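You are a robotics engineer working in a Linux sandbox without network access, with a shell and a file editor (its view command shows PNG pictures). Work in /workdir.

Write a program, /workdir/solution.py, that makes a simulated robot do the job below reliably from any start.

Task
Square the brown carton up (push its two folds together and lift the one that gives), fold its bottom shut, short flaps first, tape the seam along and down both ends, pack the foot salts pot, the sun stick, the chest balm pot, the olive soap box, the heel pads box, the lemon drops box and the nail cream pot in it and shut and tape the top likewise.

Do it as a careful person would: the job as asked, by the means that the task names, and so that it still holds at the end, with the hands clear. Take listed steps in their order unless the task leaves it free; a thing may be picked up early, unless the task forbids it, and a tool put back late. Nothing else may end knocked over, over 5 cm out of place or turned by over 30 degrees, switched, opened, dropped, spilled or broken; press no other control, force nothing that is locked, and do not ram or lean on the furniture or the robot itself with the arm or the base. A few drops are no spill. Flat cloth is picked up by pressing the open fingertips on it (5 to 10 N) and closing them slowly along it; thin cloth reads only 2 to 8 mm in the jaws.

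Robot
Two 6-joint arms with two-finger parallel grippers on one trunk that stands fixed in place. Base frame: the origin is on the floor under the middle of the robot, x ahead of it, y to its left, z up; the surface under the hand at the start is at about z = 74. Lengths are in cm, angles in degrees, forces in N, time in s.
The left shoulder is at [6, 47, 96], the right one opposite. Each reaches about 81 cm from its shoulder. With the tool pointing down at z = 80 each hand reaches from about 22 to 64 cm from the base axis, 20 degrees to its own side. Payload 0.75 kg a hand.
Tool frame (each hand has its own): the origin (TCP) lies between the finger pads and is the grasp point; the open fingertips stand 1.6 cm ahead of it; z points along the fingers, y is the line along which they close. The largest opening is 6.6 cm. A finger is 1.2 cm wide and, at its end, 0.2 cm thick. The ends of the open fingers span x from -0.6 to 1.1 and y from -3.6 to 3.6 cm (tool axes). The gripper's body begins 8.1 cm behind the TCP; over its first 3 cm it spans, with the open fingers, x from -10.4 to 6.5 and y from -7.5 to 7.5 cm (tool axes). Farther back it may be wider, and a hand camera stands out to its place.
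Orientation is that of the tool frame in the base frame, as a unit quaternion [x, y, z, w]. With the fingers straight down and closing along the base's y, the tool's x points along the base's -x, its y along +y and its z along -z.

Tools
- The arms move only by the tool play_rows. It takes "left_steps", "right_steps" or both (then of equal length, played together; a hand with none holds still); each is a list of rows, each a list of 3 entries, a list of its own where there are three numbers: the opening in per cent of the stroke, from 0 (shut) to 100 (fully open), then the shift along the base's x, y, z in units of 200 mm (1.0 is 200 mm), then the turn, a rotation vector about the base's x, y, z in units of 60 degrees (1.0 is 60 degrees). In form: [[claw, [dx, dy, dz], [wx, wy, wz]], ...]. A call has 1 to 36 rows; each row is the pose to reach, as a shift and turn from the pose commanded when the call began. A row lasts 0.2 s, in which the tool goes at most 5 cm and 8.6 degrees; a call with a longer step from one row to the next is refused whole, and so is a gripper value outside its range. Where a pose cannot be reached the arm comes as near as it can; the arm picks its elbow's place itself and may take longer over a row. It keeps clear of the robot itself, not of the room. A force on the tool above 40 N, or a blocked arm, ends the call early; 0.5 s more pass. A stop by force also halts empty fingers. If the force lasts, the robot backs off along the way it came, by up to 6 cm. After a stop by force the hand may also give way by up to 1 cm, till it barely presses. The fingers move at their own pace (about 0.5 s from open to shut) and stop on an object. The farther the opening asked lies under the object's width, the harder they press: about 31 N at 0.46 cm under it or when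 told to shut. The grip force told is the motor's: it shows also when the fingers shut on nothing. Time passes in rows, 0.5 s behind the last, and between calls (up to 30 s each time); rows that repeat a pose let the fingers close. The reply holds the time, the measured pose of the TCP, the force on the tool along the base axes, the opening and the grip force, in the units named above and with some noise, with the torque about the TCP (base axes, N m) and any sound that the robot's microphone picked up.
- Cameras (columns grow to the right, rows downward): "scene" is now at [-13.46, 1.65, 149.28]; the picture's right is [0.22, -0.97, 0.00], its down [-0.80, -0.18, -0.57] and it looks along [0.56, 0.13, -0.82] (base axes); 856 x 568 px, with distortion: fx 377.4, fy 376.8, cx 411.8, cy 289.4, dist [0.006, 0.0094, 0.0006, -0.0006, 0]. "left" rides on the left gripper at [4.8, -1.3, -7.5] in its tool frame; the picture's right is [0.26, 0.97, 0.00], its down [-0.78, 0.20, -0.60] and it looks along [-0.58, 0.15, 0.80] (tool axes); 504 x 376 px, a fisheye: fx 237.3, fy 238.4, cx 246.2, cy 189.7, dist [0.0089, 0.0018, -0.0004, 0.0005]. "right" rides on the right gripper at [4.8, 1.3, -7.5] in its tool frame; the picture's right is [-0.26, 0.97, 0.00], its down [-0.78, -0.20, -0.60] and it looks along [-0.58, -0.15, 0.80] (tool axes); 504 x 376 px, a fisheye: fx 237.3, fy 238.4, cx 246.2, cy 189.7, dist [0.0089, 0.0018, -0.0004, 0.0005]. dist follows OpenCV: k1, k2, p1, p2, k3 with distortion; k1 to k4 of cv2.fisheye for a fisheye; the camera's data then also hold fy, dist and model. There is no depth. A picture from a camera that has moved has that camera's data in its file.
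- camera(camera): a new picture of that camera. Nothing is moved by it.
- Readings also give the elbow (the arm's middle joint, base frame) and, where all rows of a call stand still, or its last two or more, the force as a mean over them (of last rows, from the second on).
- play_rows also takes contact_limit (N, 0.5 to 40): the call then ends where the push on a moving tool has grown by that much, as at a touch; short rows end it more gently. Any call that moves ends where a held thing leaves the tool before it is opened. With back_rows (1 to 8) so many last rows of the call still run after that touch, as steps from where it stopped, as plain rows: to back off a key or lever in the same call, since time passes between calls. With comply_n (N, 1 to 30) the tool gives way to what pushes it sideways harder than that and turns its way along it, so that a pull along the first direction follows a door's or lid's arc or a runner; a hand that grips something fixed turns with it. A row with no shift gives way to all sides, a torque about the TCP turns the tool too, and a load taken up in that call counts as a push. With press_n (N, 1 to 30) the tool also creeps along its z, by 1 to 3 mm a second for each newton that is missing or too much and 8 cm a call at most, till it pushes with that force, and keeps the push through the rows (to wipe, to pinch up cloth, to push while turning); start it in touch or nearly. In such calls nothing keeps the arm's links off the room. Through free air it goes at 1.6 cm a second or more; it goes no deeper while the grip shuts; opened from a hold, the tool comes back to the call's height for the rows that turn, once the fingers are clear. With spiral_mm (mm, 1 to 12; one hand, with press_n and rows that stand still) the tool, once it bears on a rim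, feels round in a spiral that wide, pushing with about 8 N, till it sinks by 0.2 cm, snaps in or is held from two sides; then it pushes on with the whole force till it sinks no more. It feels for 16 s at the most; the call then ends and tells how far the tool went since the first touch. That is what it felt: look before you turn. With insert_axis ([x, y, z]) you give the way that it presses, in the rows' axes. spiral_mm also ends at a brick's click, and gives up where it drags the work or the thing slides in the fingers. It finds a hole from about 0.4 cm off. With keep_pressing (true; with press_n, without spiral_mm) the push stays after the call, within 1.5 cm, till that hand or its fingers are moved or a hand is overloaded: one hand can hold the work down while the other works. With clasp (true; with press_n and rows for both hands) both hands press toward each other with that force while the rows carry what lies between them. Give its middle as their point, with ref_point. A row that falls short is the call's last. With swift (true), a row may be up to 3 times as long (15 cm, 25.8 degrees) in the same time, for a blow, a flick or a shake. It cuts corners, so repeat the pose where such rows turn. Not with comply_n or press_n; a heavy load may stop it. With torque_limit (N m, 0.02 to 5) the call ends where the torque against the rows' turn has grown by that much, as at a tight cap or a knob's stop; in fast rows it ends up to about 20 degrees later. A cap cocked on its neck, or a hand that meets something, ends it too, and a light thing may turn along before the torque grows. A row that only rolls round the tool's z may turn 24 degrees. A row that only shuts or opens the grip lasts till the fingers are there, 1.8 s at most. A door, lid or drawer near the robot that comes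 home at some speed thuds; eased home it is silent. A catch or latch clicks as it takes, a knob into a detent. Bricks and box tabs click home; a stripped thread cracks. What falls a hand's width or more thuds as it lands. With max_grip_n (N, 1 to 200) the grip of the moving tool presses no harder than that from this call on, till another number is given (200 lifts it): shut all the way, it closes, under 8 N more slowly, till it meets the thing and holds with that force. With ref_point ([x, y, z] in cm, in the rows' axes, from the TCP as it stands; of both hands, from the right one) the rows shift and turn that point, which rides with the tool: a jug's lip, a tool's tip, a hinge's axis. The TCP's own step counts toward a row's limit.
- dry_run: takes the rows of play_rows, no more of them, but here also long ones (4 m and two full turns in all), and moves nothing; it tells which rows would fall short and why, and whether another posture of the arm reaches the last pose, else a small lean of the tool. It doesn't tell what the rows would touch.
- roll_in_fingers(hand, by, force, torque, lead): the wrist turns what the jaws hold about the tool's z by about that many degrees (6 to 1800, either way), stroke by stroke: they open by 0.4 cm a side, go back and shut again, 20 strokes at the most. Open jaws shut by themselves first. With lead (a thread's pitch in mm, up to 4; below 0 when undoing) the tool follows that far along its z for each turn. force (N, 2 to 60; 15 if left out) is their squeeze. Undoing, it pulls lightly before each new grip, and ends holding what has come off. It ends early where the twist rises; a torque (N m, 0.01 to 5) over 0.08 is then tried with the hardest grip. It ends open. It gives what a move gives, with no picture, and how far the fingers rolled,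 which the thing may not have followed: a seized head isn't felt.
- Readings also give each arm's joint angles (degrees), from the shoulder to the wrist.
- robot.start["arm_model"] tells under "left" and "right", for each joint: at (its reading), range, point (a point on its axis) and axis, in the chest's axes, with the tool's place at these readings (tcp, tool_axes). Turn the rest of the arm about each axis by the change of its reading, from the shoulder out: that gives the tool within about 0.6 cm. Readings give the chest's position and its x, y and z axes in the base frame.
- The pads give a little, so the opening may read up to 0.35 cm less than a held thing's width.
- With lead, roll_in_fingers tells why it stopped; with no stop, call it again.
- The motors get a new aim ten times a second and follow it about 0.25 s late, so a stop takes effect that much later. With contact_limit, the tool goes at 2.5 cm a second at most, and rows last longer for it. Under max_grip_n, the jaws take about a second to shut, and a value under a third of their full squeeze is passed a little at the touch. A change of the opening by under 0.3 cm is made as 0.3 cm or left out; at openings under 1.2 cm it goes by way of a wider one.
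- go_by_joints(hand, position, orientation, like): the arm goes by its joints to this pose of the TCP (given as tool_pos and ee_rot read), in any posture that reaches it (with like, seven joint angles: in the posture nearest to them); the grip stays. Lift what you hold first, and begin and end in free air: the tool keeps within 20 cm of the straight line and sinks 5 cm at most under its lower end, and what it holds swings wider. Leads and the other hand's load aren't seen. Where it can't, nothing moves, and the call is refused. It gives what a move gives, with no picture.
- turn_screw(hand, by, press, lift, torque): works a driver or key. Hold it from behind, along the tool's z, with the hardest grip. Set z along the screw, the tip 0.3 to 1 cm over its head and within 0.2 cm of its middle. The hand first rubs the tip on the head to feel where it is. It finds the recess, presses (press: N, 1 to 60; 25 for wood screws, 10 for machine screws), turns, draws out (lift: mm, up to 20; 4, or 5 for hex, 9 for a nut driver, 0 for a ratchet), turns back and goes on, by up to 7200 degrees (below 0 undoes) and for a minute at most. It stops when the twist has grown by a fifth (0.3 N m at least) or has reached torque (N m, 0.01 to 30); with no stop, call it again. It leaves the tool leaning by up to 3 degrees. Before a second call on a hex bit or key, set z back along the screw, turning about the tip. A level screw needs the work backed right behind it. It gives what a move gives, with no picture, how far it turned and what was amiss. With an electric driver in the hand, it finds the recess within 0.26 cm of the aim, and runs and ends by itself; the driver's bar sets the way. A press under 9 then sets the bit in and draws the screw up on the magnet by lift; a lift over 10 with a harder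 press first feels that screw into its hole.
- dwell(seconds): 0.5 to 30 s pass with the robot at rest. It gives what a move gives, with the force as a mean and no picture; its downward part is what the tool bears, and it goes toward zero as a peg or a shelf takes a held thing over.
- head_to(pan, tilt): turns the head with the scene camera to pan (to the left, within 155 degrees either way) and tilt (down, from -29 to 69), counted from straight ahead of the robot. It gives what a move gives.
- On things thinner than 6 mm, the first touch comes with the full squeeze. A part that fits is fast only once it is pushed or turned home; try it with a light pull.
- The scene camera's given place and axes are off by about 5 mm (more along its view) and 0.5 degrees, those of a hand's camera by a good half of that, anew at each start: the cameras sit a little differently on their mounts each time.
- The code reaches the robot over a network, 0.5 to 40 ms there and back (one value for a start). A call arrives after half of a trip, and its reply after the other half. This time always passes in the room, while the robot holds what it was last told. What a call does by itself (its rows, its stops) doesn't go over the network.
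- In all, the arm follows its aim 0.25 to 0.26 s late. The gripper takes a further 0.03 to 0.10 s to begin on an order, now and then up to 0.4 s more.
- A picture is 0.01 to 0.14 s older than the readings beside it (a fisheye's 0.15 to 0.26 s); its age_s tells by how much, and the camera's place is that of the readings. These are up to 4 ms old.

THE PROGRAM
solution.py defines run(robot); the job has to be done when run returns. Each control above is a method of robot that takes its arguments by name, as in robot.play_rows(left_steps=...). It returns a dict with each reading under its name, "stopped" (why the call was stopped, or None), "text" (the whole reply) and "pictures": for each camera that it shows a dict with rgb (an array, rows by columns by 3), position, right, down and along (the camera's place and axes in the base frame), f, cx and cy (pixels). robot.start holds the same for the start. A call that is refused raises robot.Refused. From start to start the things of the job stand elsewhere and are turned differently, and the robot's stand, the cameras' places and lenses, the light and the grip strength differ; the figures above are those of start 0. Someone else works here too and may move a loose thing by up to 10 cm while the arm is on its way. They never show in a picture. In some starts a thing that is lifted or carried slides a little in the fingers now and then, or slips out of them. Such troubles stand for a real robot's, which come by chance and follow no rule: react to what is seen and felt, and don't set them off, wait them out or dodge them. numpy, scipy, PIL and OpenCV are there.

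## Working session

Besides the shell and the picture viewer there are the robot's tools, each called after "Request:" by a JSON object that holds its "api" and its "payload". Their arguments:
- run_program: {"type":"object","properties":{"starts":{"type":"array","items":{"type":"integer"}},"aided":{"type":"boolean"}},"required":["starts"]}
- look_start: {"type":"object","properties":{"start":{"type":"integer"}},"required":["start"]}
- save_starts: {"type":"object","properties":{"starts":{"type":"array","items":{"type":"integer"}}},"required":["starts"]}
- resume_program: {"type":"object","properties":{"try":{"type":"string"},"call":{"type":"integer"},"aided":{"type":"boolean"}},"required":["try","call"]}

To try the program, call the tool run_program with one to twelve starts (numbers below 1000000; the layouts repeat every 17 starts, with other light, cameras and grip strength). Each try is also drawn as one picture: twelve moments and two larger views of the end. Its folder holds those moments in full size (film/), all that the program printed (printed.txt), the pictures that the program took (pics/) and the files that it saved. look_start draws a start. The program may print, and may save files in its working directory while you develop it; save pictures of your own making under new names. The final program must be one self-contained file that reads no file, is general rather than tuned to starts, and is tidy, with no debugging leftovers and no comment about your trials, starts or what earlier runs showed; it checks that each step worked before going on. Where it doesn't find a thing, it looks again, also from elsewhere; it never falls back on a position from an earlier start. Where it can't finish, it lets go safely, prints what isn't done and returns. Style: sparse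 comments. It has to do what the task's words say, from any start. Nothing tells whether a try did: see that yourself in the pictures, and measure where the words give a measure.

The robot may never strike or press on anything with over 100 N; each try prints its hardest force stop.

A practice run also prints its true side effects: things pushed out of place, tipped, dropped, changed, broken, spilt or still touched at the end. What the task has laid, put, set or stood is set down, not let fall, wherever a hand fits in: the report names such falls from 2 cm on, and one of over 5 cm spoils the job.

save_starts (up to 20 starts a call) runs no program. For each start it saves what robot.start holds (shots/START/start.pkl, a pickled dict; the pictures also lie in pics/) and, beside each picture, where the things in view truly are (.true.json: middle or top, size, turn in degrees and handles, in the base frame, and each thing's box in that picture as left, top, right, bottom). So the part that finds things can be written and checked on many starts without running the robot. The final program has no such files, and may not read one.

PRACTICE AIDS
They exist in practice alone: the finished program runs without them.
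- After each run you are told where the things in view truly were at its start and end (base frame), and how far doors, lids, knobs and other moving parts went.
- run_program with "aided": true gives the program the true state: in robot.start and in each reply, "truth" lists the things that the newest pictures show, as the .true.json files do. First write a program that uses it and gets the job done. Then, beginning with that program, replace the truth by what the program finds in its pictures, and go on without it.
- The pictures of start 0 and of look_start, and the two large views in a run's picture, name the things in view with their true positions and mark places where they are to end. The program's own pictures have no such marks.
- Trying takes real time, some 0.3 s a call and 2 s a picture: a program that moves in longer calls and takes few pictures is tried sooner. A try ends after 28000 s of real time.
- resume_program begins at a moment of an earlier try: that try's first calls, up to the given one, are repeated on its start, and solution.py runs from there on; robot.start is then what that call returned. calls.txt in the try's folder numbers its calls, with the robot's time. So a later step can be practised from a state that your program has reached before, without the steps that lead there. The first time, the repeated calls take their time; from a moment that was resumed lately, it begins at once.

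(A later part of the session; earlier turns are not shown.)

Request:
{"api": "resume_program", "payload": {"try": "068_start2", "call": 286, "aided": true}}

```text
start 2: the program ran to its end; ended at 459 s after 29 calls; force stops 0; side effects: none; picture: runs/069_start2/film.png
truly, at the start (base frame, cm): foot salts pot middle [58.5, 2.2, 77.9], turned 83.0 degrees; brown carton inside top [33.0, 1.0, 82.7], turned -90.0 degrees; sun stick middle [53.9, -34.2, 78.8], turned -14.0 degrees; chest balm pot middle [51.5, 26.4, 77.0], turned 97.0 degrees; olive soap box middle [30.3, 26.1, 78.6], turned 143.0 degrees; heel pads box middle [57.8, -24.8, 77.2], turned -108.0 degrees; lemon drops box middle [27.2, -32.7, 77.9], turned -98.0 degrees; nail cream pot middle [37.4, 28.8, 77.4], turned -21.0 degrees; brown carton back wall middle [37.5, -14.0, 76.0], turned to 178.0 degrees (shut 90.0, open 0.0); brown carton back bottom flap middle [28.6, -14.0, 76.0], turned to 0.0 degrees (shut 90.0, open 0.0); packing board middle [37.5, -6.5, 74.4], turned -90.0 degrees; brown carton back top flap middle [46.4, -14.0, 76.0], turned to 0.0 degrees (shut 90.0, open 0.0); brown carton front bottom flap middle [28.6, 1.0, 75.1], turned to 0.0 degrees (shut 90.0, open 0.0); brown carton left wall middle [37.5, 4.5, 75.7], turned to 2.0 degrees (shut 90.0, open 0.0); brown carton left bottom flap middle [29.0, 4.5, 75.7], turned to 0.0 degrees (shut 90.0, open 0.0); brown carton front top flap middle [46.4, 1.0, 75.1], turned to 0.0 degrees (shut 90.0, open 0.0)
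truly, at the end (base frame, cm): brown carton middle [32.9, -11.0, 87.5], turned -41.0 degrees; foot salts pot middle [53.8, 32.3, 78.6], turned 47.0 degrees; brown carton inside top [38.0, -5.2, 92.0], turned -41.0 degrees; sun stick middle [50.2, -57.7, 77.9], turned -104.0 degrees; chest balm pot middle [32.7, 35.4, 77.0], turned -173.0 degrees; olive soap box middle [49.6, 45.2, 77.7], turned 180.0 degrees; heel pads box middle [26.6, -58.0, 77.5], turned 93.0 degrees; lemon drops box middle [42.8, -57.8, 77.0], turned -180.0 degrees; nail cream pot middle [42.6, 35.3, 77.4], turned 159.0 degrees; brown carton back bottom flap middle [43.2, 0.5, 96.4], turned to -1.3 degrees (shut 90.0, open 0.0); brown carton left bottom flap middle [32.5, -0.4, 92.7], turned to 82.3 degrees (shut 90.0, open 0.0); brown carton left wall middle [29.7, 2.1, 87.5], turned to 89.3 degrees (shut 90.0, open 0.0); brown carton front bottom flap middle [33.6, -10.2, 96.3], turned to 16.4 degrees (shut 90.0, open 0.0); brown carton back wall middle [43.2, 0.5, 87.5], turned to 90.7 degrees (shut 90.0, open 0.0); brown carton right bottom flap middle [43.7, -10.1, 93.0], turned to 78.1 degrees (shut 90.0, open 0.0); red tape gun middle [38.9, -45.4, 77.8], turned 0.0 degrees
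truly, parts that move: brown carton back wall turns from 90 (shut) to 0 (open) degrees: 178 at the start, 45 to 178 on the way, 90.7 at the end; brown carton back bottom flap turns from 90 (shut) to 0 (open) degrees: 0 at the start, -8.2 to 0 on the way, -1.3 at the end; brown carton back top flap turns from 90 (shut) to 0 (open) degrees: 0 at the start, 0 to 0 on the way, 0 at the end; brown carton front bottom flap turns from 90 (shut) to 0 (open) degrees: 0 at the start, -1.5 to 42.3 on the way, 16.4 at the end; brown carton left wall turns from 90 (shut) to 0 (open) degrees: 2 at the start, 2 to 96.4 on the way, 89.3 at the end; brown carton left bottom flap turns from 90 (shut) to 0 (open) degrees: 0 at the start, 0 to 94.5 on the way, 82.3 at the end; brown carton front top flap turns from 90 (shut) to 0 (open) degrees: 0 at the start, -0.9 to 0 on the way, -0.9 at the end; brown carton right bottom flap turns from 90 (shut) to 0 (open) degrees: -0 at the start, -0 to 121.1 on the way, 78.1 at the end
296 strad l(-0.1,-0.2,0.4)o6.6 r(-0.1,-0.2,-0.2)o6.6 a=86 bb=-0 fb=-1 lb=24 rb=-0 C[31.8, -12.6, 87.5] y-44.0 t90
298 strad l(0.1,-0.5,1.3)o6.6 r(-0.1,0.1,0.7)o6.6 a=87 bb=-1 fb=-2 lb=88 rb=93 C[32.3, -11.6, 87.5] y-39.0 t90
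300 strad l(-0.2,-0.4,0.7)o6.6 r(0.1,-0.4,0.4)o6.6 a=90 bb=-1 fb=30 lb=94 rb=100 C[33.1, -11.2, 87.9] y-41.0 t91
302 strad l(-0.4,-0.7,1.4)o3.9 r(-0.3,0.4,1.3)o4.7 a=87 bb=-1 fb=42 lb=94 rb=121 C[32.5, -11.3, 88.1] y-39.0 t92
304 strad l(-0.2,-0.5,1.0)o6.6 r(-0.1,-0.0,0.3)o6.5 a=89 bb=-1 fb=18 lb=83 rb=89 C[32.9, -10.9, 87.5] y-41.0 t90
306 strad l(-0.1,-0.1,-0.0)o6.6 r(-0.2,-0.3,0.1)o6.6 a=89 bb=-1 fb=16 lb=82 rb=78 C[32.9, -11.0, 87.5] y-41.0 t90
315 seen (37.6,-5.2,49.2,1.3,-4.1,82.3,18.6,40.4) 113 | a=89 bb=-1 fb=16 lb=82 rb=78 C[32.9, -11.0, 87.5] y-41.0 t90
```

```bash
cd /workdir && wc -l src/*.py && cat src/a_geom.py src/b_space.py
```

```text
   88 src/a_geom.py
  168 src/b_space.py
  305 src/c_arm.py
   87 src/d_fit.py
   70 src/dev.py
  128 src/e_calib.py
  193 src/f_items.py
  126 src/f_shell.py
  129 src/g_bench.py
  170 src/h_goods.py
  181 src/i_fold.py
    6 src/j_job.py
 1651 total
"""Squares up, folds, tapes, packs and seals a carton with two soft arms. Units: cm, degrees, N."""
import functools
import itertools
import math
from collections import namedtuple

import cv2
import numpy as np
from scipy.optimize import least_squares
from scipy.spatial.distance import cdist
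from scipy.spatial.transform import Rotation

SIDE = {'left': 1, 'right': -1}
X, Y, Z = np.eye(3)
Pose = namedtuple('Pose', 'p R grip push', defaults=(None, None))


class Failed(Exception):
    pass


# ---------------------------------------------------------------- geometry

def vec(*a):
    return np.array(a, float)


def unit(v):
    return np.asarray(v, float) / np.linalg.norm(v)


def sin(a):
    return np.sin(np.radians(a))


def cos(a):
    return np.cos(np.radians(a))


def atan(y, x):
    return np.degrees(np.arctan2(y, x))


def wrap(a, period=360):
    return (a + period / 2) % period - period / 2


def turn(rotvec):
    return Rotation.from_rotvec(np.radians(rotvec)).as_matrix()


def turn_of(R):
    return np.degrees(Rotation.from_matrix(R).as_rotvec())


def rx(a):
    c, s = math.cos(math.radians(a)), math.sin(math.radians(a))
    return np.array([[1, 0, 0], [0, c, -s], [0, s, c]])


def ry(a):
    c, s = math.cos(math.radians(a)), math.sin(math.radians(a))
    return np.array([[c, 0, s], [0, 1, 0], [-s, 0, c]])


def rz(a):
    c, s = math.cos(math.radians(a)), math.sin(math.radians(a))
    return np.array([[c, -s, 0], [s, c, 0], [0, 0, 1]])


def frame(z, y):
    z = unit(z)
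    y = unit(y - z * (y @ z))
    return np.column_stack([np.cross(y, z), y, z])


DOWN = frame(-Z, Y)
TIP = 1.6


def tip_at(point, R, grip=None, push=None):
    return Pose(np.asarray(point, float) - TIP * R[:, 2], R, grip, push)


def shifted(pose, by):
    return pose._replace(p=pose.p + by)




# ---------------------------------------------------------------- clearance

TABLE, BOARD = 74.0, 74.9
Block = namedtuple('Block', 'centre axes half')
CUBE = np.array(list(itertools.product((-1, 1), repeat=3)))
PALM = np.array([(x, y, -9.6, 1.5) for x in (-1, 1) for y in np.linspace(-5.8, 5.8, 6)] +
                [(3, 0, -9.6, 1.6), (5.1, 0, -8.4, 1.9), (-5, 0, -13.5, 1.6), (-8.4, 0, -12, 2.5), (-10, 0, -13.3, 2.5),
                 (0, 0, -13, 3.2), (0, 0, -16.5, 3.4), (0, 0, -20, 3.8)])
FINGERS = np.array([(x * (.5 + .13 * d), y * (.1 + .2 * d), TIP - d, .1 + .2 * d)
                    for d in (.1, 1, 2, 3.2, 4.6, 6.4) for y in (1, -1) for x in (1, -1)])


def between_corners(low, high):
    return Block((vec(*low) + high) / 2, np.eye(3), (vec(*high) - low) / 2)


def furniture(middle):
    """Table, platform, the arms' feet and the booth's walls, for a booth round that y."""
    return [between_corners(*corners) for corners in (
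        ((-50, -99, 0), (120, 99, TABLE)), ((-50, -99, 0), (18.8, 99, 83.3)),
        ((0, 40, 0), (13, 54, 99)), ((0, -54, 0), (13, -40, 99)),
        ((-50, middle + 62.5, 0), (120, 150, 200)), ((-50, -150, 0), (120, middle - 62.5, 200)))]


def hand_balls(pose, grip, fingers=True):
    """The hand as balls, each a row of its middle and radius."""
    balls = np.vstack([PALM, FINGERS + np.outer(np.sign(FINGERS[:, 1]), (0, grip / 2, 0, 0))]) if fingers else PALM
    return carried(balls, pose)


def carried(balls, pose):
    return np.column_stack([pose.p + balls[:, :3] @ pose.R.T, balls[:, 3]])


def padded(balls):
    """All but the fingers keep some more distance."""
    return balls + np.outer(balls[:, 3] > 1.45, (0, 0, 0, .7))


def gap(balls, blocks):
    if not blocks:
        return np.inf
    centre, axes, half = map(np.array, zip(*blocks))
    d = np.abs((balls[:, :3] - centre[:, None]) @ axes) - half[:, None]
    return (np.sqrt((np.maximum(d, 0) ** 2).sum(2)) + np.minimum(d.max(2), 0) - balls[:, 3]).min()


def gap_between(a, b):
    return (cdist(a[:, :3], b[:, :3]) - a[:, 3:] - b[:, 3]).min()


def route(free, a, b):
    """Joint postures from a to b between which the arm is free, or None."""
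    def clear(u, v):
        n = math.ceil(np.abs(v - u).max() / 2.5) + 1
        return all(free(u + (v - u) * i / n) for i in sorted(range(1, n), key=lambda i: -(i & -i)))

    def length(*way):
        return np.linalg.norm(np.diff([a, *way, b], axis=0) * (2, 2, 2, 1, 1, .5), axis=1).sum()

    if clear(a, b):
        return [b]
    rng = np.random.default_rng(0)
    spread = rng.uniform(6, 35, (500, 1)) * (1, 1, 1, 1.3, 1.3, 1.5)
    vias = a + (b - a) * rng.uniform(-.1, 1.1, (500, 1)).clip(0, 1) + rng.normal(0, spread)
    from_a, to_b = [], []
    for via in sorted(filter(free, vias), key=length):
        first, second = clear(a, via), clear(via, b)
        if first and second:
            return [via, b]
        from_a += [via] * first
        to_b += [via] * second
        if min(len(from_a), len(to_b)) > 15:
            break
    for u, v in sorted(itertools.product(from_a[:20], to_b[:20]), key=lambda pair: length(*pair)):
        if clear(u, v):
            return [u, v, b]
    return None


# ---------------------------------------------------------------- cameras

UNSEEN = .4


def lens(side):
    """A hand camera's place and axes (right, down, along) in the tool frame."""
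    k = SIDE[side]
    return vec(4.8, -1.3 * k, -7.5), upright(np.column_stack([(.26 * k, .97, 0), (-.78, .2 * k, -.6), (-.58, .15 * k, .8)]))


def upright(axes):
    u, _, v = np.linalg.svd(axes)
    return u @ v


def disc(radius):
    return cv2.getStructuringElement(cv2.MORPH_ELLIPSE, (2 * radius + 1,) * 2)


class View:
    def __init__(self, picture, wood=None):
        self.rgb, self.wood, self.hues = picture['rgb'], wood, {}
        self.p = vec(*picture['position'])
        self.R = upright(np.column_stack([picture[k] for k in ('right', 'down', 'along')]))
        self.focal = vec(picture['f'], picture['fy'])
        self.middle = vec(picture['cx'], picture['cy'])
        self.dist = vec(*picture['dist'])
        self.fisheye = picture['model'] == 'fisheye'
        level = np.log(cv2.GaussianBlur(self.rgb.astype(np.float32), (0, 0), .7) + 12)
        red, green, blue = np.moveaxis(level, -1, 0)
        self.tone = np.dstack([level.mean(2), 2 * (red - green), 1.5 * (green - blue)])
        dark = self.rgb.max(2) < .36 * np.percentile(self.rgb.max(2), 90)
        self.clear = 1 - cv2.dilate(cv2.morphologyEx(dark.astype(np.uint8), cv2.MORPH_OPEN, disc(5)), disc(3))

    def slopes(self):
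        dx, dy = (cv2.Sobel(self.tone, cv2.CV_32F, *order, scale=1 / 8) * self.clear[..., None] for order in ((1, 0), (0, 1)))
        return np.dstack([(dx * dx).sum(2), (dx * dy).sum(2), (dy * dy).sum(2)])

    def shares(self):
        return hue_maps(self, self.wood)

    def hue(self, names):
        """How far each pixel has one of these hues; where something else is in front, that is left open."""
        if names not in self.hues:
            share = sum(self.shares[name] for name in names) + UNSEEN * sum(self.shares[name] for name in GAUDY - set(names))
            self.hues[names] = np.where(self.clear, share, np.float32(UNSEEN))
        return self.hues[names]

    def hide(self, *blocks):
        for block in blocks:
            corners = block.centre + (CUBE * block.half) @ block.axes.T
            if ((corners - self.p) @ self.R[:, 2] > 1).all():
                cv2.fillConvexPoly(self.clear, cv2.convexHull(self.project(corners).astype(np.int32)), 0)

    def nudged(self, error):
        return self.p + error[:3], turn(error[3:]) @ self.R

    def project(self, points, eye=None):
        p, R = eye or (self.p, self.R)
        x, y, z = np.moveaxis((np.asarray(points, float) - p) @ R, -1, 0)
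        k = self.dist
        if self.fisheye:
            r = np.hypot(x, y) + 1e-9
            t = np.arctan2(r, z)
            s = t * (1 + t ** 2 * (k[0] + t ** 2 * (k[1] + t ** 2 * (k[2] + t ** 2 * k[3])))) / r
            u, v = x * s, y * s
        else:
            x, y = x / np.maximum(z, 1e-3), y / np.maximum(z, 1e-3)
            r2 = np.minimum(x * x + y * y, 4)
            s = 1 + r2 * (k[0] + r2 * (k[1] + r2 * k[4]))
            u = x * s + 2 * k[2] * x * y + k[3] * (r2 + 2 * x * x)
            v = y * s + k[2] * (r2 + 2 * y * y) + 2 * k[3] * x * y
        return np.stack([u, v], -1) * self.focal + self.middle

    def rays(self, pixels):
        K = np.array([[self.focal[0], 0, self.middle[0]], [0, self.focal[1], self.middle[1]], [0, 0, 1]])
        undo = cv2.fisheye.undistortPoints if self.fisheye else cv2.undistortPoints
        flat = undo(np.asarray(pixels, float).reshape(-1, 1, 2), K, self.dist)[:, 0]
        return np.column_stack([flat, np.ones(len(flat))]) @ self.R.T

    def on_level(self, pixels, z):
        d = self.rays(pixels)
        return self.p + d * ((z - self.p[2]) / d[:, 2:])
```

```bash
cd /workdir && cat src/c_arm.py
```

```text
# ---------------------------------------------------------------- arms

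LOW = vec(-175, -104, 14, -175, -105, -175)
HIGH = vec(175, 70, 178, 175, 126, 175)
FRICTION = vec(.13, .66, .38, .15, .18, .2)
STIFFNESS = np.radians(vec(80, 80, 80, 40, 40, 10))
STROKE = 6.59
SPEED, SPIN = 3.5, 7.5
STRAIGHT_WRIST = 9


def forward(side, q):
    """Tool position, tool axes and the six joints' axes and places."""
    k = -SIDE[side]
    R0 = rz(k * q[0])
    R1 = R0 @ ry(q[1])
    R2 = R1 @ ry(q[2])
    R3 = R2 @ rz(k * q[3])
    R5 = R3 @ ry(q[4]) @ rz(k * q[5])
    shoulder = vec(6, -47 * k, 96)
    elbow = shoulder + R1 @ (5.955, 0, 30)
    wrist = elbow + 30 * R2[:, 2]
    axes = np.array([k * Z, R0[:, 1], R0[:, 1], k * R2[:, 2], R3[:, 1], k * R5[:, 2]])
    return wrist + 20 * R5[:, 2], R5, axes, np.array([shoulder, shoulder, elbow, wrist, wrist, wrist])


def inverse(side, p, R):
    """The joint angles that reach a pose, with the wrist bent either way."""
    w = p - 20 * R[:, 2] - vec(6, 47 * SIDE[side], 96)
    upper, fore = 30.585, 30.0
    c = (w @ w - upper ** 2 - fore ** 2) / (2 * upper * fore)
    if c > 1:
        return []
    bend = math.degrees(math.acos(max(-1, c)))
    q0 = atan(w[1], w[0])
    q1 = atan(math.hypot(w[0], w[1]), w[2]) - atan(fore * sin(bend), upper + fore * cos(bend)) - 11.22
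    q2 = bend + 11.22
    M = (rz(q0) @ ry(q1 + q2)).T @ R
    q3, q4, q5 = atan(M[1, 2], M[0, 2]), atan(math.hypot(M[0, 2], M[1, 2]), M[2, 2]), atan(M[2, 1], -M[2, 0])
    k = -SIDE[side]
    return [vec(k * q0, q1, q2, k * q3 + flip, sign * q4, k * q5 + flip) for sign, flip in ((1, 0), (-1, 180))]


def room(q):
    return min((q - LOW).min(), (HIGH - q).min())


def between(a, b, t):
    push = None
    if a.push is not None or b.push is not None:
        f0, f1 = (np.zeros(3) if e.push is None else e.push[0] for e in (a, b))
        push = f0 + (f1 - f0) * t, (b.push or a.push)[1]
    return Pose(a.p + (b.p - a.p) * t, turn(turn_of(b.R @ a.R.T) * t) @ a.R, b.grip, push)


def pushing(pose):
    return 0 if pose.push is None else np.linalg.norm(pose.push[0])


def steps_between(a, b, speed=SPEED, spin=SPIN):
    return max(1, math.ceil(max(np.linalg.norm(b.p - a.p) / speed, np.linalg.norm(turn_of(b.R @ a.R.T)) / spin) - 1e-6))


def filled(way):
    return [between(a, b, t) for a, b in zip(way, way[1:]) for t in np.linspace(0, 1, steps_between(a, b) + 1)[1:]]


class Arm:
    """One arm. Poses are true ones; commands lead them by the sag, friction and push that the soft joints need."""

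    def __init__(self, side, reading):
        self.side, self.sign = side, SIDE[side]
        self.offset, self.mount, self.bias = np.zeros((3, 6))
        self.empty()
        self.read(reading)
        self.grip = self.opening
        self.restart()

    def empty(self):
        self.load, self.span, self.holds = None, 0, np.zeros((0, 4))

    def read(self, reading):
        self.joints = np.delete(vec(*reading[self.side + '_joint angles']), 2)
        self.opening = reading[self.side + '_opening']

    def restart(self):
        self.sent = Pose(*forward(self.side, self.joints)[:2])
        self.q, self.aim, self.slip, self.adrift = self.joints, self.pose, np.zeros(6), True

    def pose_at(self, q):
        return Pose(*forward(self.side, q + self.offset)[:2])

    @property
    def pose(self):
        return self.pose_at(self.joints)

    @property
    def tip(self):
        return self.pose.p + TIP * self.pose.R[:, 2]

    def postures(self, pose, least=0):
        return [q for q in (wrap(q - self.offset) for q in inverse(self.side, pose.p, pose.R)) if room(q) > least]

    def posture(self, pose, near, least=0):
        return min(self.postures(pose, least), key=lambda q: np.abs(q - near).max(), default=None)

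    def follow(self, q, way):
        """The postures along poses that come after q, and how far they stay from the joints' ends and from a flip."""
        postures, least = [q], room(q)
        for pose in filled([self.pose_at(q), *way]):
            following = self.posture(pose, q, -180)
            if following is None or following[4] * q[4] < 0:
                return postures, -99
            least, q = min(least, room(following), 45 - np.abs(following - q).max()), following
            postures.append(q)
        return postures, least

    def balls(self, q, grip=None):
        p, R, _, places = forward(self.side, q + self.offset)
        forearm = np.column_stack([places[2] + np.outer(np.arange(7) / 7, places[3] - places[2]), [5.3] + [3.8] * 6])
        pose = Pose(p, R)
        return np.vstack([hand_balls(pose, max(self.span, self.grip if grip is None else grip)), forearm, carried(self.holds, pose)])

    def eye(self, view, joints, errors=None):
        """Where the hand's camera truly was for a view."""
        offset, mount = (self.offset, self.mount) if errors is None else (errors[:6], errors[6:])
        (p0, R0), (p, R) = forward(self.side, joints)[:2], forward(self.side, joints + offset)[:2]
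        return p + R @ (R0.T @ (view.p - p0) + mount[:3]), R @ turn(mount[3:]) @ R0.T @ view.R

    def give(self, q, force, point):
        """How far the joints yield to a force on a point of the tool."""
        p, R, axes, places = forward(self.side, q + self.offset)
        return np.cross(axes, p + R @ point - places) @ force / 100 / STIFFNESS

    def sag(self, q):
        sag = self.bias + vec(0, .026 * (q[1] - 8), .25, 0, 0, 0)
        return sag if self.load is None else sag + self.give(q, -self.load[0] * Z, self.load[1])

    def command(self, pose):
        q = self.posture(pose, self.q, -3)
        self.slip = np.clip(self.slip + (q - self.q) / .25, -1, 1)
        self.q, self.aim = q, pose
        if pose.grip is not None:
            self.grip = pose.grip
        lead = FRICTION * self.slip - self.sag(q)
        if pose.push is not None:
            lead += self.give(q, *pose.push)
        return Pose(*forward(self.side, q + lead)[:2], self.grip)

    def learn(self):
        """In free air: takes the error that is left into the bias, and returns it in cm."""
        error = self.joints - self.q
        if np.abs(error).max() < 6:
            self.bias = self.bias + error
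            self.slip = np.where(np.abs(error) > .15, -np.sign(error), self.slip)
        return np.linalg.norm(self.pose.p - self.aim.p)


class Body:
    def __init__(self, robot):
        self.robot = robot
        self.arms = {side: Arm(side, robot.start) for side in SIDE}
        self.left, self.right = self.arms['left'], self.arms['right']
        self.head = np.zeros(6)
        self.furniture = furniture(0)
        self.things, self.wood = {}, {}
        self.sounds = []

    def other(self, arm):
        return self.right if arm is self.left else self.left

    def obstacles(self, *but):
        return self.furniture + [block for name, block in self.things.items() if name not in but]

    def take(self, reply):
        cut_short = bool(reply['stopped']) or any('out of reach' in key for key in reply)
        for arm in self.arms.values():
            arm.read(reply)
            if cut_short:
                arm.restart()
        self.sounds += str(reply.get('heard') or '').replace(',', ' ').split()
        return not cut_short

    def go(self, speed=SPEED, spin=SPIN, hold=0, options=None, **ways):
        """Moves straight through poses, given for left, right or both. Ways of equal length keep step."""
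        ways = {s: [self.arms[s].aim] + ([w] if isinstance(w, Pose) else list(w)) for s, w in ways.items()}
        counts = {s: [max(steps_between(a, b, speed, spin), math.ceil((pushing(b) - pushing(a)) / 2))
                      for a, b in zip(w, w[1:])] for s, w in ways.items()}
        if len({len(w) for w in ways.values()}) == 1:
            counts = dict.fromkeys(ways, np.max(list(counts.values()), 0))
        poses = {s: [between(a, b, (i + 1) / n) if i + 1 < n else b for a, b, n in zip(w, w[1:], counts[s]) for i in range(n)]
                 for s, w in ways.items()}
        for s, way in poses.items():
            for pose in way:
                if not self.arms[s].postures(pose, -3):
                    raise Failed(f'the {s} arm does not reach {pose.p.round()}')
        last = {s: self.arms[s].sent for s in ways}
        rows = []
        for i in range(max(map(len, poses.values())) + hold):
            now = {s: self.arms[s].command(w[min(i, len(w) - 1)]) for s, w in poses.items()}
            n = max(steps_between(last[s], now[s], 4.9, 8.4) for s in now)
            rows += [{s: between(last[s], now[s], (j + 1) / n) for s in now} for j in range(n)]
            last = now
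        return all(self.play(rows[i:i + 36], options or {}) for i in range(0, len(rows), 36))

    def move(self, arm, way, **how):
        return self.go(**{arm.side: way}, **how)

    def play(self, rows, options):
        steps = {}
        for side in rows[0]:
            sent = self.arms[side].sent
            steps[side + '_steps'] = [[float(np.clip(100 * r[side].grip / STROKE, 0, 100)),
                                       ((r[side].p - sent.p) / 20).tolist(),
                                       (turn_of(r[side].R @ sent.R.T) / 60).tolist()] for r in rows]
        reply = self.robot.play_rows(**steps, **options)
        for side, row in rows[-1].items():
            self.arms[side].sent = row
        return self.take(reply)

    def settle(self, *arms, within=.2):
        for _ in range(2):
            off = [arm for arm in arms if arm.learn() > within]
            if not off:
                break
            self.go(**{arm.side: arm.aim for arm in off})

    def hop(self, arm, q):
        """A short move by the joints: it crosses the straight wrist, and makes the commanded pose known again."""
        p, R = forward(arm.side, q)[:2]
        try:
            done = self.take(self.robot.go_by_joints(hand=arm.side, position=p.tolist(), like=np.insert(q, 2, 0).tolist(),
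                                                     orientation=Rotation.from_matrix(R).as_quat().tolist()))
        except self.robot.Refused:
            return False
        if done:
            arm.sent, arm.q, arm.aim, arm.bias, arm.adrift = Pose(p, R), q, arm.pose_at(q), np.zeros(6), False
        return done

    def best_posture(self, arm, pose, ahead=()):
        """The posture at a pose that suits the poses ahead, with its worth."""
        walls = self.furniture[-4:]
        options = [(-99, None)]
        for q in arm.postures(pose):
            postures, least = arm.follow(q, ahead)
            if least > 0 and min(gap(arm.balls(posture), walls) for posture in postures[::2]) > .5:
                options.append((min(least, 15) - np.abs(q - arm.q).max() / 40, q))
        return max(options, key=lambda option: option[0])

    def travel(self, arm, pose, ahead=()):
        """Goes to a pose round everything that is known."""
        goal = self.best_posture(arm, pose, ahead)[1]
        if goal is None:
            raise Failed(f'the {arm.side} arm does not reach {pose.p.round()}')
        blocks, other = self.obstacles(), self.other(arm).balls(self.other(arm).q)
        grip = arm.grip if pose.grip is None else pose.grip
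        if np.abs(goal - arm.q).max() < .5 and grip == arm.grip:
            return

        def clearance(q):
            balls = arm.balls(q, grip)
            return min(gap(balls, blocks), gap_between(balls, other) - 1)

        ends = [(q, clearance(q) - .3) for q in (arm.q, goal)]

        def free(q):
            most, pace = (10, 3) if abs(q[4]) < STRAIGHT_WRIST else (3, 15)
            need = min(most, *(least + np.abs(q - end).max() / pace for end, least in ends))
            return room(q) > min(2, room(arm.q), room(goal)) - .1 and clearance(q) > need

        stops = route(free, arm.q, goal)
        if stops is None:
            raise Failed(f'the {arm.side} arm finds no way to {pose.p.round()}')
        way = [a + (b - a) * t for a, b in zip([arm.q] + stops, stops)
               for t in np.linspace(0, 1, math.ceil(np.abs(b - a).max() / 1.5) + 1)[1:]] or [goal]
        if np.abs(goal - arm.q).max() > 30:
            arm.bias = np.zeros(6)
        if not self.along(arm, way, grip):
            raise Failed(f'the {arm.side} arm was stopped on its way')
        if arm.adrift:
            self.hop(arm, goal)
        self.move(arm, pose)

    def along(self, arm, way, grip):
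        poses, last = [], arm.q
        for q, following in zip(way, way[1:] + [None]):
            if following is not None and abs(q[4]) < STRAIGHT_WRIST:
                continue
            pose = arm.pose_at(q)._replace(grip=grip)
            if q[4] * last[4] < 0 or np.abs(q - last).max() > 14:
                if (poses and not self.move(arm, poses)) or not self.hop(arm, q):
                    return False
                poses, last = [], q
            elif following is None or abs(following[4]) < STRAIGHT_WRIST or np.abs(following - last).max() > 12 or \
                    steps_between(arm.pose_at(last), arm.pose_at(following), 4.4, 8) > 1:
                poses, last = poses + [pose], q
        return not poses or self.move(arm, poses, speed=4.5, spin=8.1)

    def look(self, arm=None):
        camera = arm.side if arm else 'scene'
        view = View(self.robot.camera(camera=camera)['pictures'][camera], self.wood.get(camera))
        view.p, view.R = arm.eye(view, arm.joints) if arm else view.nudged(self.head)
        return view
```

```bash
cd /workdir && cat src/f_shell.py src/g_bench.py
```

```text
# ---------------------------------------------------------------- the carton's shape, and finding it in pictures

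WIDE, LONG, FLAP = 7.7, 11.2, 7.65
FAR, LEFT, NEAR, RIGHT = range(4)
HINGES, INSET = vec(5.09, 4.68, 5.09, 4.68), vec(.2, .5, .2, .5)
PLATFORM = vec((18.8, -99, 83.3), (18.8, 99, 83.3), (-50, 99, 83.3), (-50, -99, 83.3))


def hidden(points, eye, panels):
    """Which points lie behind any of these rectangles."""
    corner, u, v = panels[:, 0], panels[:, 1] - panels[:, 0], panels[:, 3] - panels[:, 0]
    normal, rays = np.cross(u, v), points - eye
    t = ((corner - eye) * normal).sum(1) / (rays @ normal.T + 1e-9)
    hit = eye + t[..., None] * rays[:, None] - corner
    inside = [np.abs((hit * side).sum(2) / (side * side).sum(1) - .5) < .5 for side in (u, v)]
    return (inside[0] & inside[1] & (t > 0) & ((1 - t) * np.linalg.norm(rays, axis=1)[:, None] > .7)).any(1)


class Carton:
    """x runs across the seam, y along it, z out of the end that is worked on. Flaps count inward from upright."""

    def __init__(self, stance, x, y, yaw, skew=0, flaps=(0, 0, 0, 0)):
        self.stance, self.numbers = stance, vec(x, y, yaw, skew, *flaps)
        self.place, self.yaw, self.skew, self.flaps = self.numbers[:2], yaw, skew, self.numbers[4:]
        self.R = rz(yaw) @ ry(-90 * (stance == 'lying'))
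        self.centre = vec(x, y, BOARD + {'lying': .2 + WIDE * cos(skew), 'bottom up': 12.75, 'upright': 5.25}[stance])
        self.top = self.centre + HINGES[LEFT] * self.R[:, 2]

    def at(self, pose):
        """The true pose for one that is given from the middle between the short flaps' hinges."""
        return Pose(self.top + self.R @ pose.p, self.R @ pose.R, pose.grip, pose.push and (self.R @ pose.push[0], pose.push[1]))

    def panels(self):
        """The corners of the four flaps, the four walls and, while they are open, the other end's flaps."""
        start = vec((1, -1), (1, 1), (-1, 1), (-1, -1)) @ vec((WIDE * cos(self.skew), -WIDE * sin(self.skew), 0), (0, LONG, 0))
        end = np.roll(start, -1, 0)
        along = (end - start) / np.linalg.norm(end - start, axis=1)[:, None]
        up = np.outer(HINGES, Z)
        a, b = start + along * INSET[:, None], end - along * INSET[:, None]
        out = FLAP * (np.outer(cos(self.flaps), Z) + sin(self.flaps)[:, None] * np.cross(Z, along))
        panels = [(a + up, b + up, b + up + out, a + up + out), (start - up, end - up, end + up, start + up)]
        if self.stance != 'upright':
            panels.append((a - up, b - up, b - up - FLAP * Z, a - up - FLAP * Z))
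        return self.centre + np.concatenate([np.stack(corners, 1) for corners in panels]) @ self.R.T

    def block(self):
        corners = (self.panels.reshape(-1, 3) - self.centre) @ self.R
        low, high = corners.min(0) - .2, corners.max(0) + .2
        return Block(self.centre + self.R @ (low + high) / 2, self.R, (high - low) / 2)

    def blocks(self):
        blocks = []
        for a, b, c, d in self.panels:
            blocks.append(Block((a + c) / 2, frame(d - a, b - a), vec(.2, math.dist(a, b) / 2, math.dist(a, d) / 2)))
        return blocks

    def sketch(self, view, flaps=range(4)):
        """Its edges as a view shows them, with those of these flaps only."""
        blend, panel, kind = outline(len(self.panels))
        points = np.einsum('npc,ncx->npx', blend, self.panels[panel])
        shown = ~hidden(points[:, 1], view.p, np.vstack([self.panels, [PLATFORM]])) & ((panel > 3) | np.isin(panel, flaps))
        return sketch(view, Edges(points, kind), shown)

    def changed(self, by):
        x, y, yaw, skew, *flaps = self.numbers + by
        return Carton(self.stance, x, y, yaw, skew, flaps)

    def likeness(self, view, flap):
        """How well a view bears out this flap: an edge at its tip, and none across its face."""
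        a, b, c, d = self.panels[flap]
        tip = edges([(d, c, EITHER, 5)])
        face = a + np.linspace(.12, .88, 5)[:, None, None] * (b - a) + np.linspace(.12, .9, 14)[:, None] * (d - a)
        shown = ~hidden(np.vstack([tip.points[:, 1], face.reshape(-1, 3)]), view.p, self.panels)
        pixels = view.project(face)
        seen = shown[5:].reshape(5, -1) * sample(view.clear, pixels)
        steps = (np.linalg.norm(np.diff(sample(view.tone, pixels), axis=1), axis=2) * seen[:, 1:] * seen[:, :-1]).max(1)
        facing = min(1, 4 * abs(unit(np.cross(b - a, d - a)) @ unit(view.p - c)))
        edge = responses(sketch(view, tip, shown[:5]), 2)[1] @ np.exp(-np.arange(-2, 2.1, .5) ** 2 / 2) / 3.5
        return (edge - .15 * shown[:5] - facing * steps ** 2 / (steps ** 2 + .02)).sum()

    def fitted(self, views, spread, flaps=range(4), reach=24):
        """The carton near this one that suits the views best, and the share of its edges that they show."""
        free = np.flatnonzero(spread)

        def model(x):
            carton = self.changed(x @ np.eye(8)[free])
            return [carton.sketch(view, flaps) for view in views]

        x, score = search(model, np.zeros(len(free)), vec(*spread)[free], reach)
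        return self.changed(x @ np.eye(8)[free]), score.sum()

    def with_flaps_found(self, views):
        carton = self
        for flap in (NEAR, LEFT, RIGHT, FAR, NEAR):
            options = [carton.changed((angle - carton.flaps[flap]) * np.eye(8)[4 + flap]) for angle in range(int(min(self.flaps[flap], 0)) - 16, 101, 2)]
            scores = [sum(option.likeness(view, flap) for view in views) - abs(option.flaps[flap] - self.flaps[flap]) / 60 for option in options]
            carton = options[int(np.argmax(scores))]
        return carton

    def found(self, views, within=1):
        """The carton as the views show it, if it is not far from this guess."""
        lying = self.stance == 'lying'
        spread = (2.5, 2.5, 6, 12 if lying else 4 * (self.stance != 'upright'), 0, 0, 0, 0)
        starts = [(0, 0, 0)] + [np.multiply(way, (5, 5, 14)) * within for way in itertools.product((-1, 0, 1), repeat=3)
                                if 0 < np.abs(way).sum() <= within]
        fits = [self.changed((*start, 0, 0, 0, 0, 0)).fitted(views, spread, range(4 * lying)) for start in starts]
        carton = max(fits, key=lambda fit: fit[1])[0]
        if not lying:
            carton = carton.with_flaps_found(views)
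        return carton.fitted(views, (.6, .6, 2, spread[3] / 2) + (4 * (not lying),) * 4, reach=6)


@functools.cache
def outline(count):
    """The pieces of the edges of so many panels: how each is blended from its panel's corners, the panel, the kind."""
    corner, lines, panel = np.eye(4), [], []
    for i in range(count):
        across = 4 if i % 2 else 6
        sides = ((0, 1, across), (1, 2, 3), (2, 3, across)) if i // 4 == 1 else ((1, 2, 2), (2, 3, across), (3, 0, 2))
        lines += [(corner[a], corner[b], EITHER, n) for a, b, n in sides]
        panel += [i] * sum(n for _, _, n in sides)
    blend, kind = edges(lines)
    return blend, np.array(panel), kind


# ---------------------------------------------------------------- the bench and what stands on it

class Bench:
    """Knows where things are, and looks for them."""

    def __init__(self, robot):
        self.body = Body(robot)
        self.left, self.right = self.body.left, self.body.right
        self.items = goods()
        self.board = self.flat = self.gun = self.carton = None

    def park(self, *arms):
        for arm in arms:
            self.body.travel(arm, Pose(vec(31, 41 * arm.sign, 108), DOWN, STROKE))

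    def get_ready(self):
        body = self.body
        body.things = {'bench': between_corners((0, -70, 0), (110, 70, 86)), 'sheet': between_corners((64, -70, 0), (110, 70, 104))}
        body.take(body.robot.head_to(pan=0, tilt=50))
        self.park(self.left, self.right)
        scene = body.look()
        board, flat = find_bench(scene)
        body.furniture = furniture(board[1])
        shots = {side: [] for side in SIDE}
        for arm in (self.left, self.right):
            for q in SURVEY:
                body.travel(arm, arm.pose_at(vec(*q)))
                shots[arm.side].append((body.look(arm), arm.joints))
            self.park(arm)
        self.board, self.flat = fit_errors(body, scene, shots, board, flat)
        for arm in (self.left, self.right):
            for view, joints in shots[arm.side]:
                view.p, view.R = arm.eye(view, joints)
            body.wood[arm.side] = wood_tone([view for view, _ in shots[arm.side]], self.board)
        scene.p, scene.R = scene.nudged(body.head)
        body.wood['scene'] = wood_tone([scene], self.board)
        body.furniture.insert(0, Block(vec(*self.board[:2], TABLE), rz(self.board[2]), vec(17, 47, BOARD - TABLE)))
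        body.things = {'sheet': find_sheet(scene), 'carton': Block(vec(*self.flat[:2], BOARD), rz(self.flat[2]), vec(12.8, 18.6, 1.4))}
        self.note_gun(find_gun([scene], self.board + (2, -39, 0)))

    def note_gun(self, gun):
        if gun is None:
            raise Failed('the tape gun is not to be seen')
        self.gun = gun
        self.body.things.update(gun_blocks(gun))

    def floor(self, points):
        """The height of what bears a thing under each point."""
        sheet = self.body.things['sheet']
        on_board = (np.abs((points[..., :2] - self.board[:2]) @ rz(self.board[2])[:2, :2]) < (17, 47)).all(-1)
        depth, across, _ = np.moveaxis((points - sheet.centre) @ sheet.axes, -1, 0)
        slope = np.where(np.abs(across) < sheet.half[1], points[..., 2] - (depth + sheet.half[0]) / sheet.axes[2, 0], 0)
        return np.maximum(np.where(on_board, BOARD, TABLE), slope)

    def look(self, arm=None):
        view = self.body.look(arm)
        view.hide(*(block for name, block in self.body.things.items() if name in GUN_PARTS))
        return view

    def peek(self, arm, point, views=(), distance=15):
        """A hand's view of a point, from another side than these views."""
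        blocks, options = self.body.obstacles(), []
        for heading, tilt, far in itertools.product(range(-150, 151, 30), (10, 30, 50, 70), (0, 8)):
            R = rz(heading) @ ry(-tilt) @ DOWN
            pose = Pose(point - (distance + far) * R[:, 2], R, STROKE)
            alike = sum(max(0, unit(point - view.p) @ unit(point - pose.p - R @ (4.8, 0, -7.5)) - .6) for view in views)
            options += [(400 * alike + 5 * far + tilt / 3 + np.abs(q - arm.q).max() / 3, q) for q in arm.postures(pose, 8)]
        for _, q in sorted(options, key=lambda option: option[0]):
            if gap(arm.balls(q), blocks) > 3:
                self.body.travel(arm, arm.pose_at(q)._replace(grip=STROKE))
                return self.look(arm)
        raise Failed(f'the {arm.side} hand gets no view of {point.round()}')

    def arm_for(self, point):
        return self.left if point[1] > 0 else self.right

    def note(self, item):
        self.body.things[item.name] = item.block()

    def places_of(self, item, view):
        """Where a view may show an item, the likeliest first."""
        found = [(item.fit([view], self.floor, place), item.centre, item.axes) for place in item.likely_places(view, self.floor)]
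        found.sort(key=lambda entry: -entry[0])
        return [entry for i, entry in enumerate(found)
                if entry[0] > .5 and all(np.linalg.norm(entry[1] - earlier[1]) > 3 for earlier in found[:i])]

    def take_stock(self):
        scene = self.look()
        for item in sorted(self.items, key=lambda item: item.mark not in GAUDY):
            for _, item.centre, item.axes in self.places_of(item, scene)[:1]:
                item.views = [scene]
                self.note(item)

    def outlooks(self):
        """Views of the whole bench: the head's, then the hands'."""
        self.park(self.left, self.right)
        yield self.look()
        for arm in (self.left, self.right):
            for x, y in ((58, 14), (55, 34), (36, 36), (30, 10)):
                yield self.peek(arm, vec(x, self.board[1] + y * arm.sign, 77), distance=22)
            self.park(arm)

    def inspect(self, item, view):
        """Takes a close look where a view has shown an item; says whether it is there."""
        place, views = item.centre, [view]
        arm = self.arm_for(place)
        self.note(item)
        self.park(self.body.other(arm))
        for _ in range(2):
            views.append(self.peek(arm, place, views))
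            score = item.fit(views, self.floor, place)
            if item.tilt < 1 and score > 1:
                break
        self.note(item)
        there = score > .7 and item.shows_in(views[-1])
        item.views = views if there else []
        return there

    def find(self, item):
        if item.views and self.inspect(item, item.views[0]):
            return
        for view in self.outlooks():
            for _, item.centre, item.axes in self.places_of(item, view):
                if self.inspect(item, view):
                    return
        self.body.things.pop(item.name, None)
        raise Failed(f'the {item.name} is not to be found')
```

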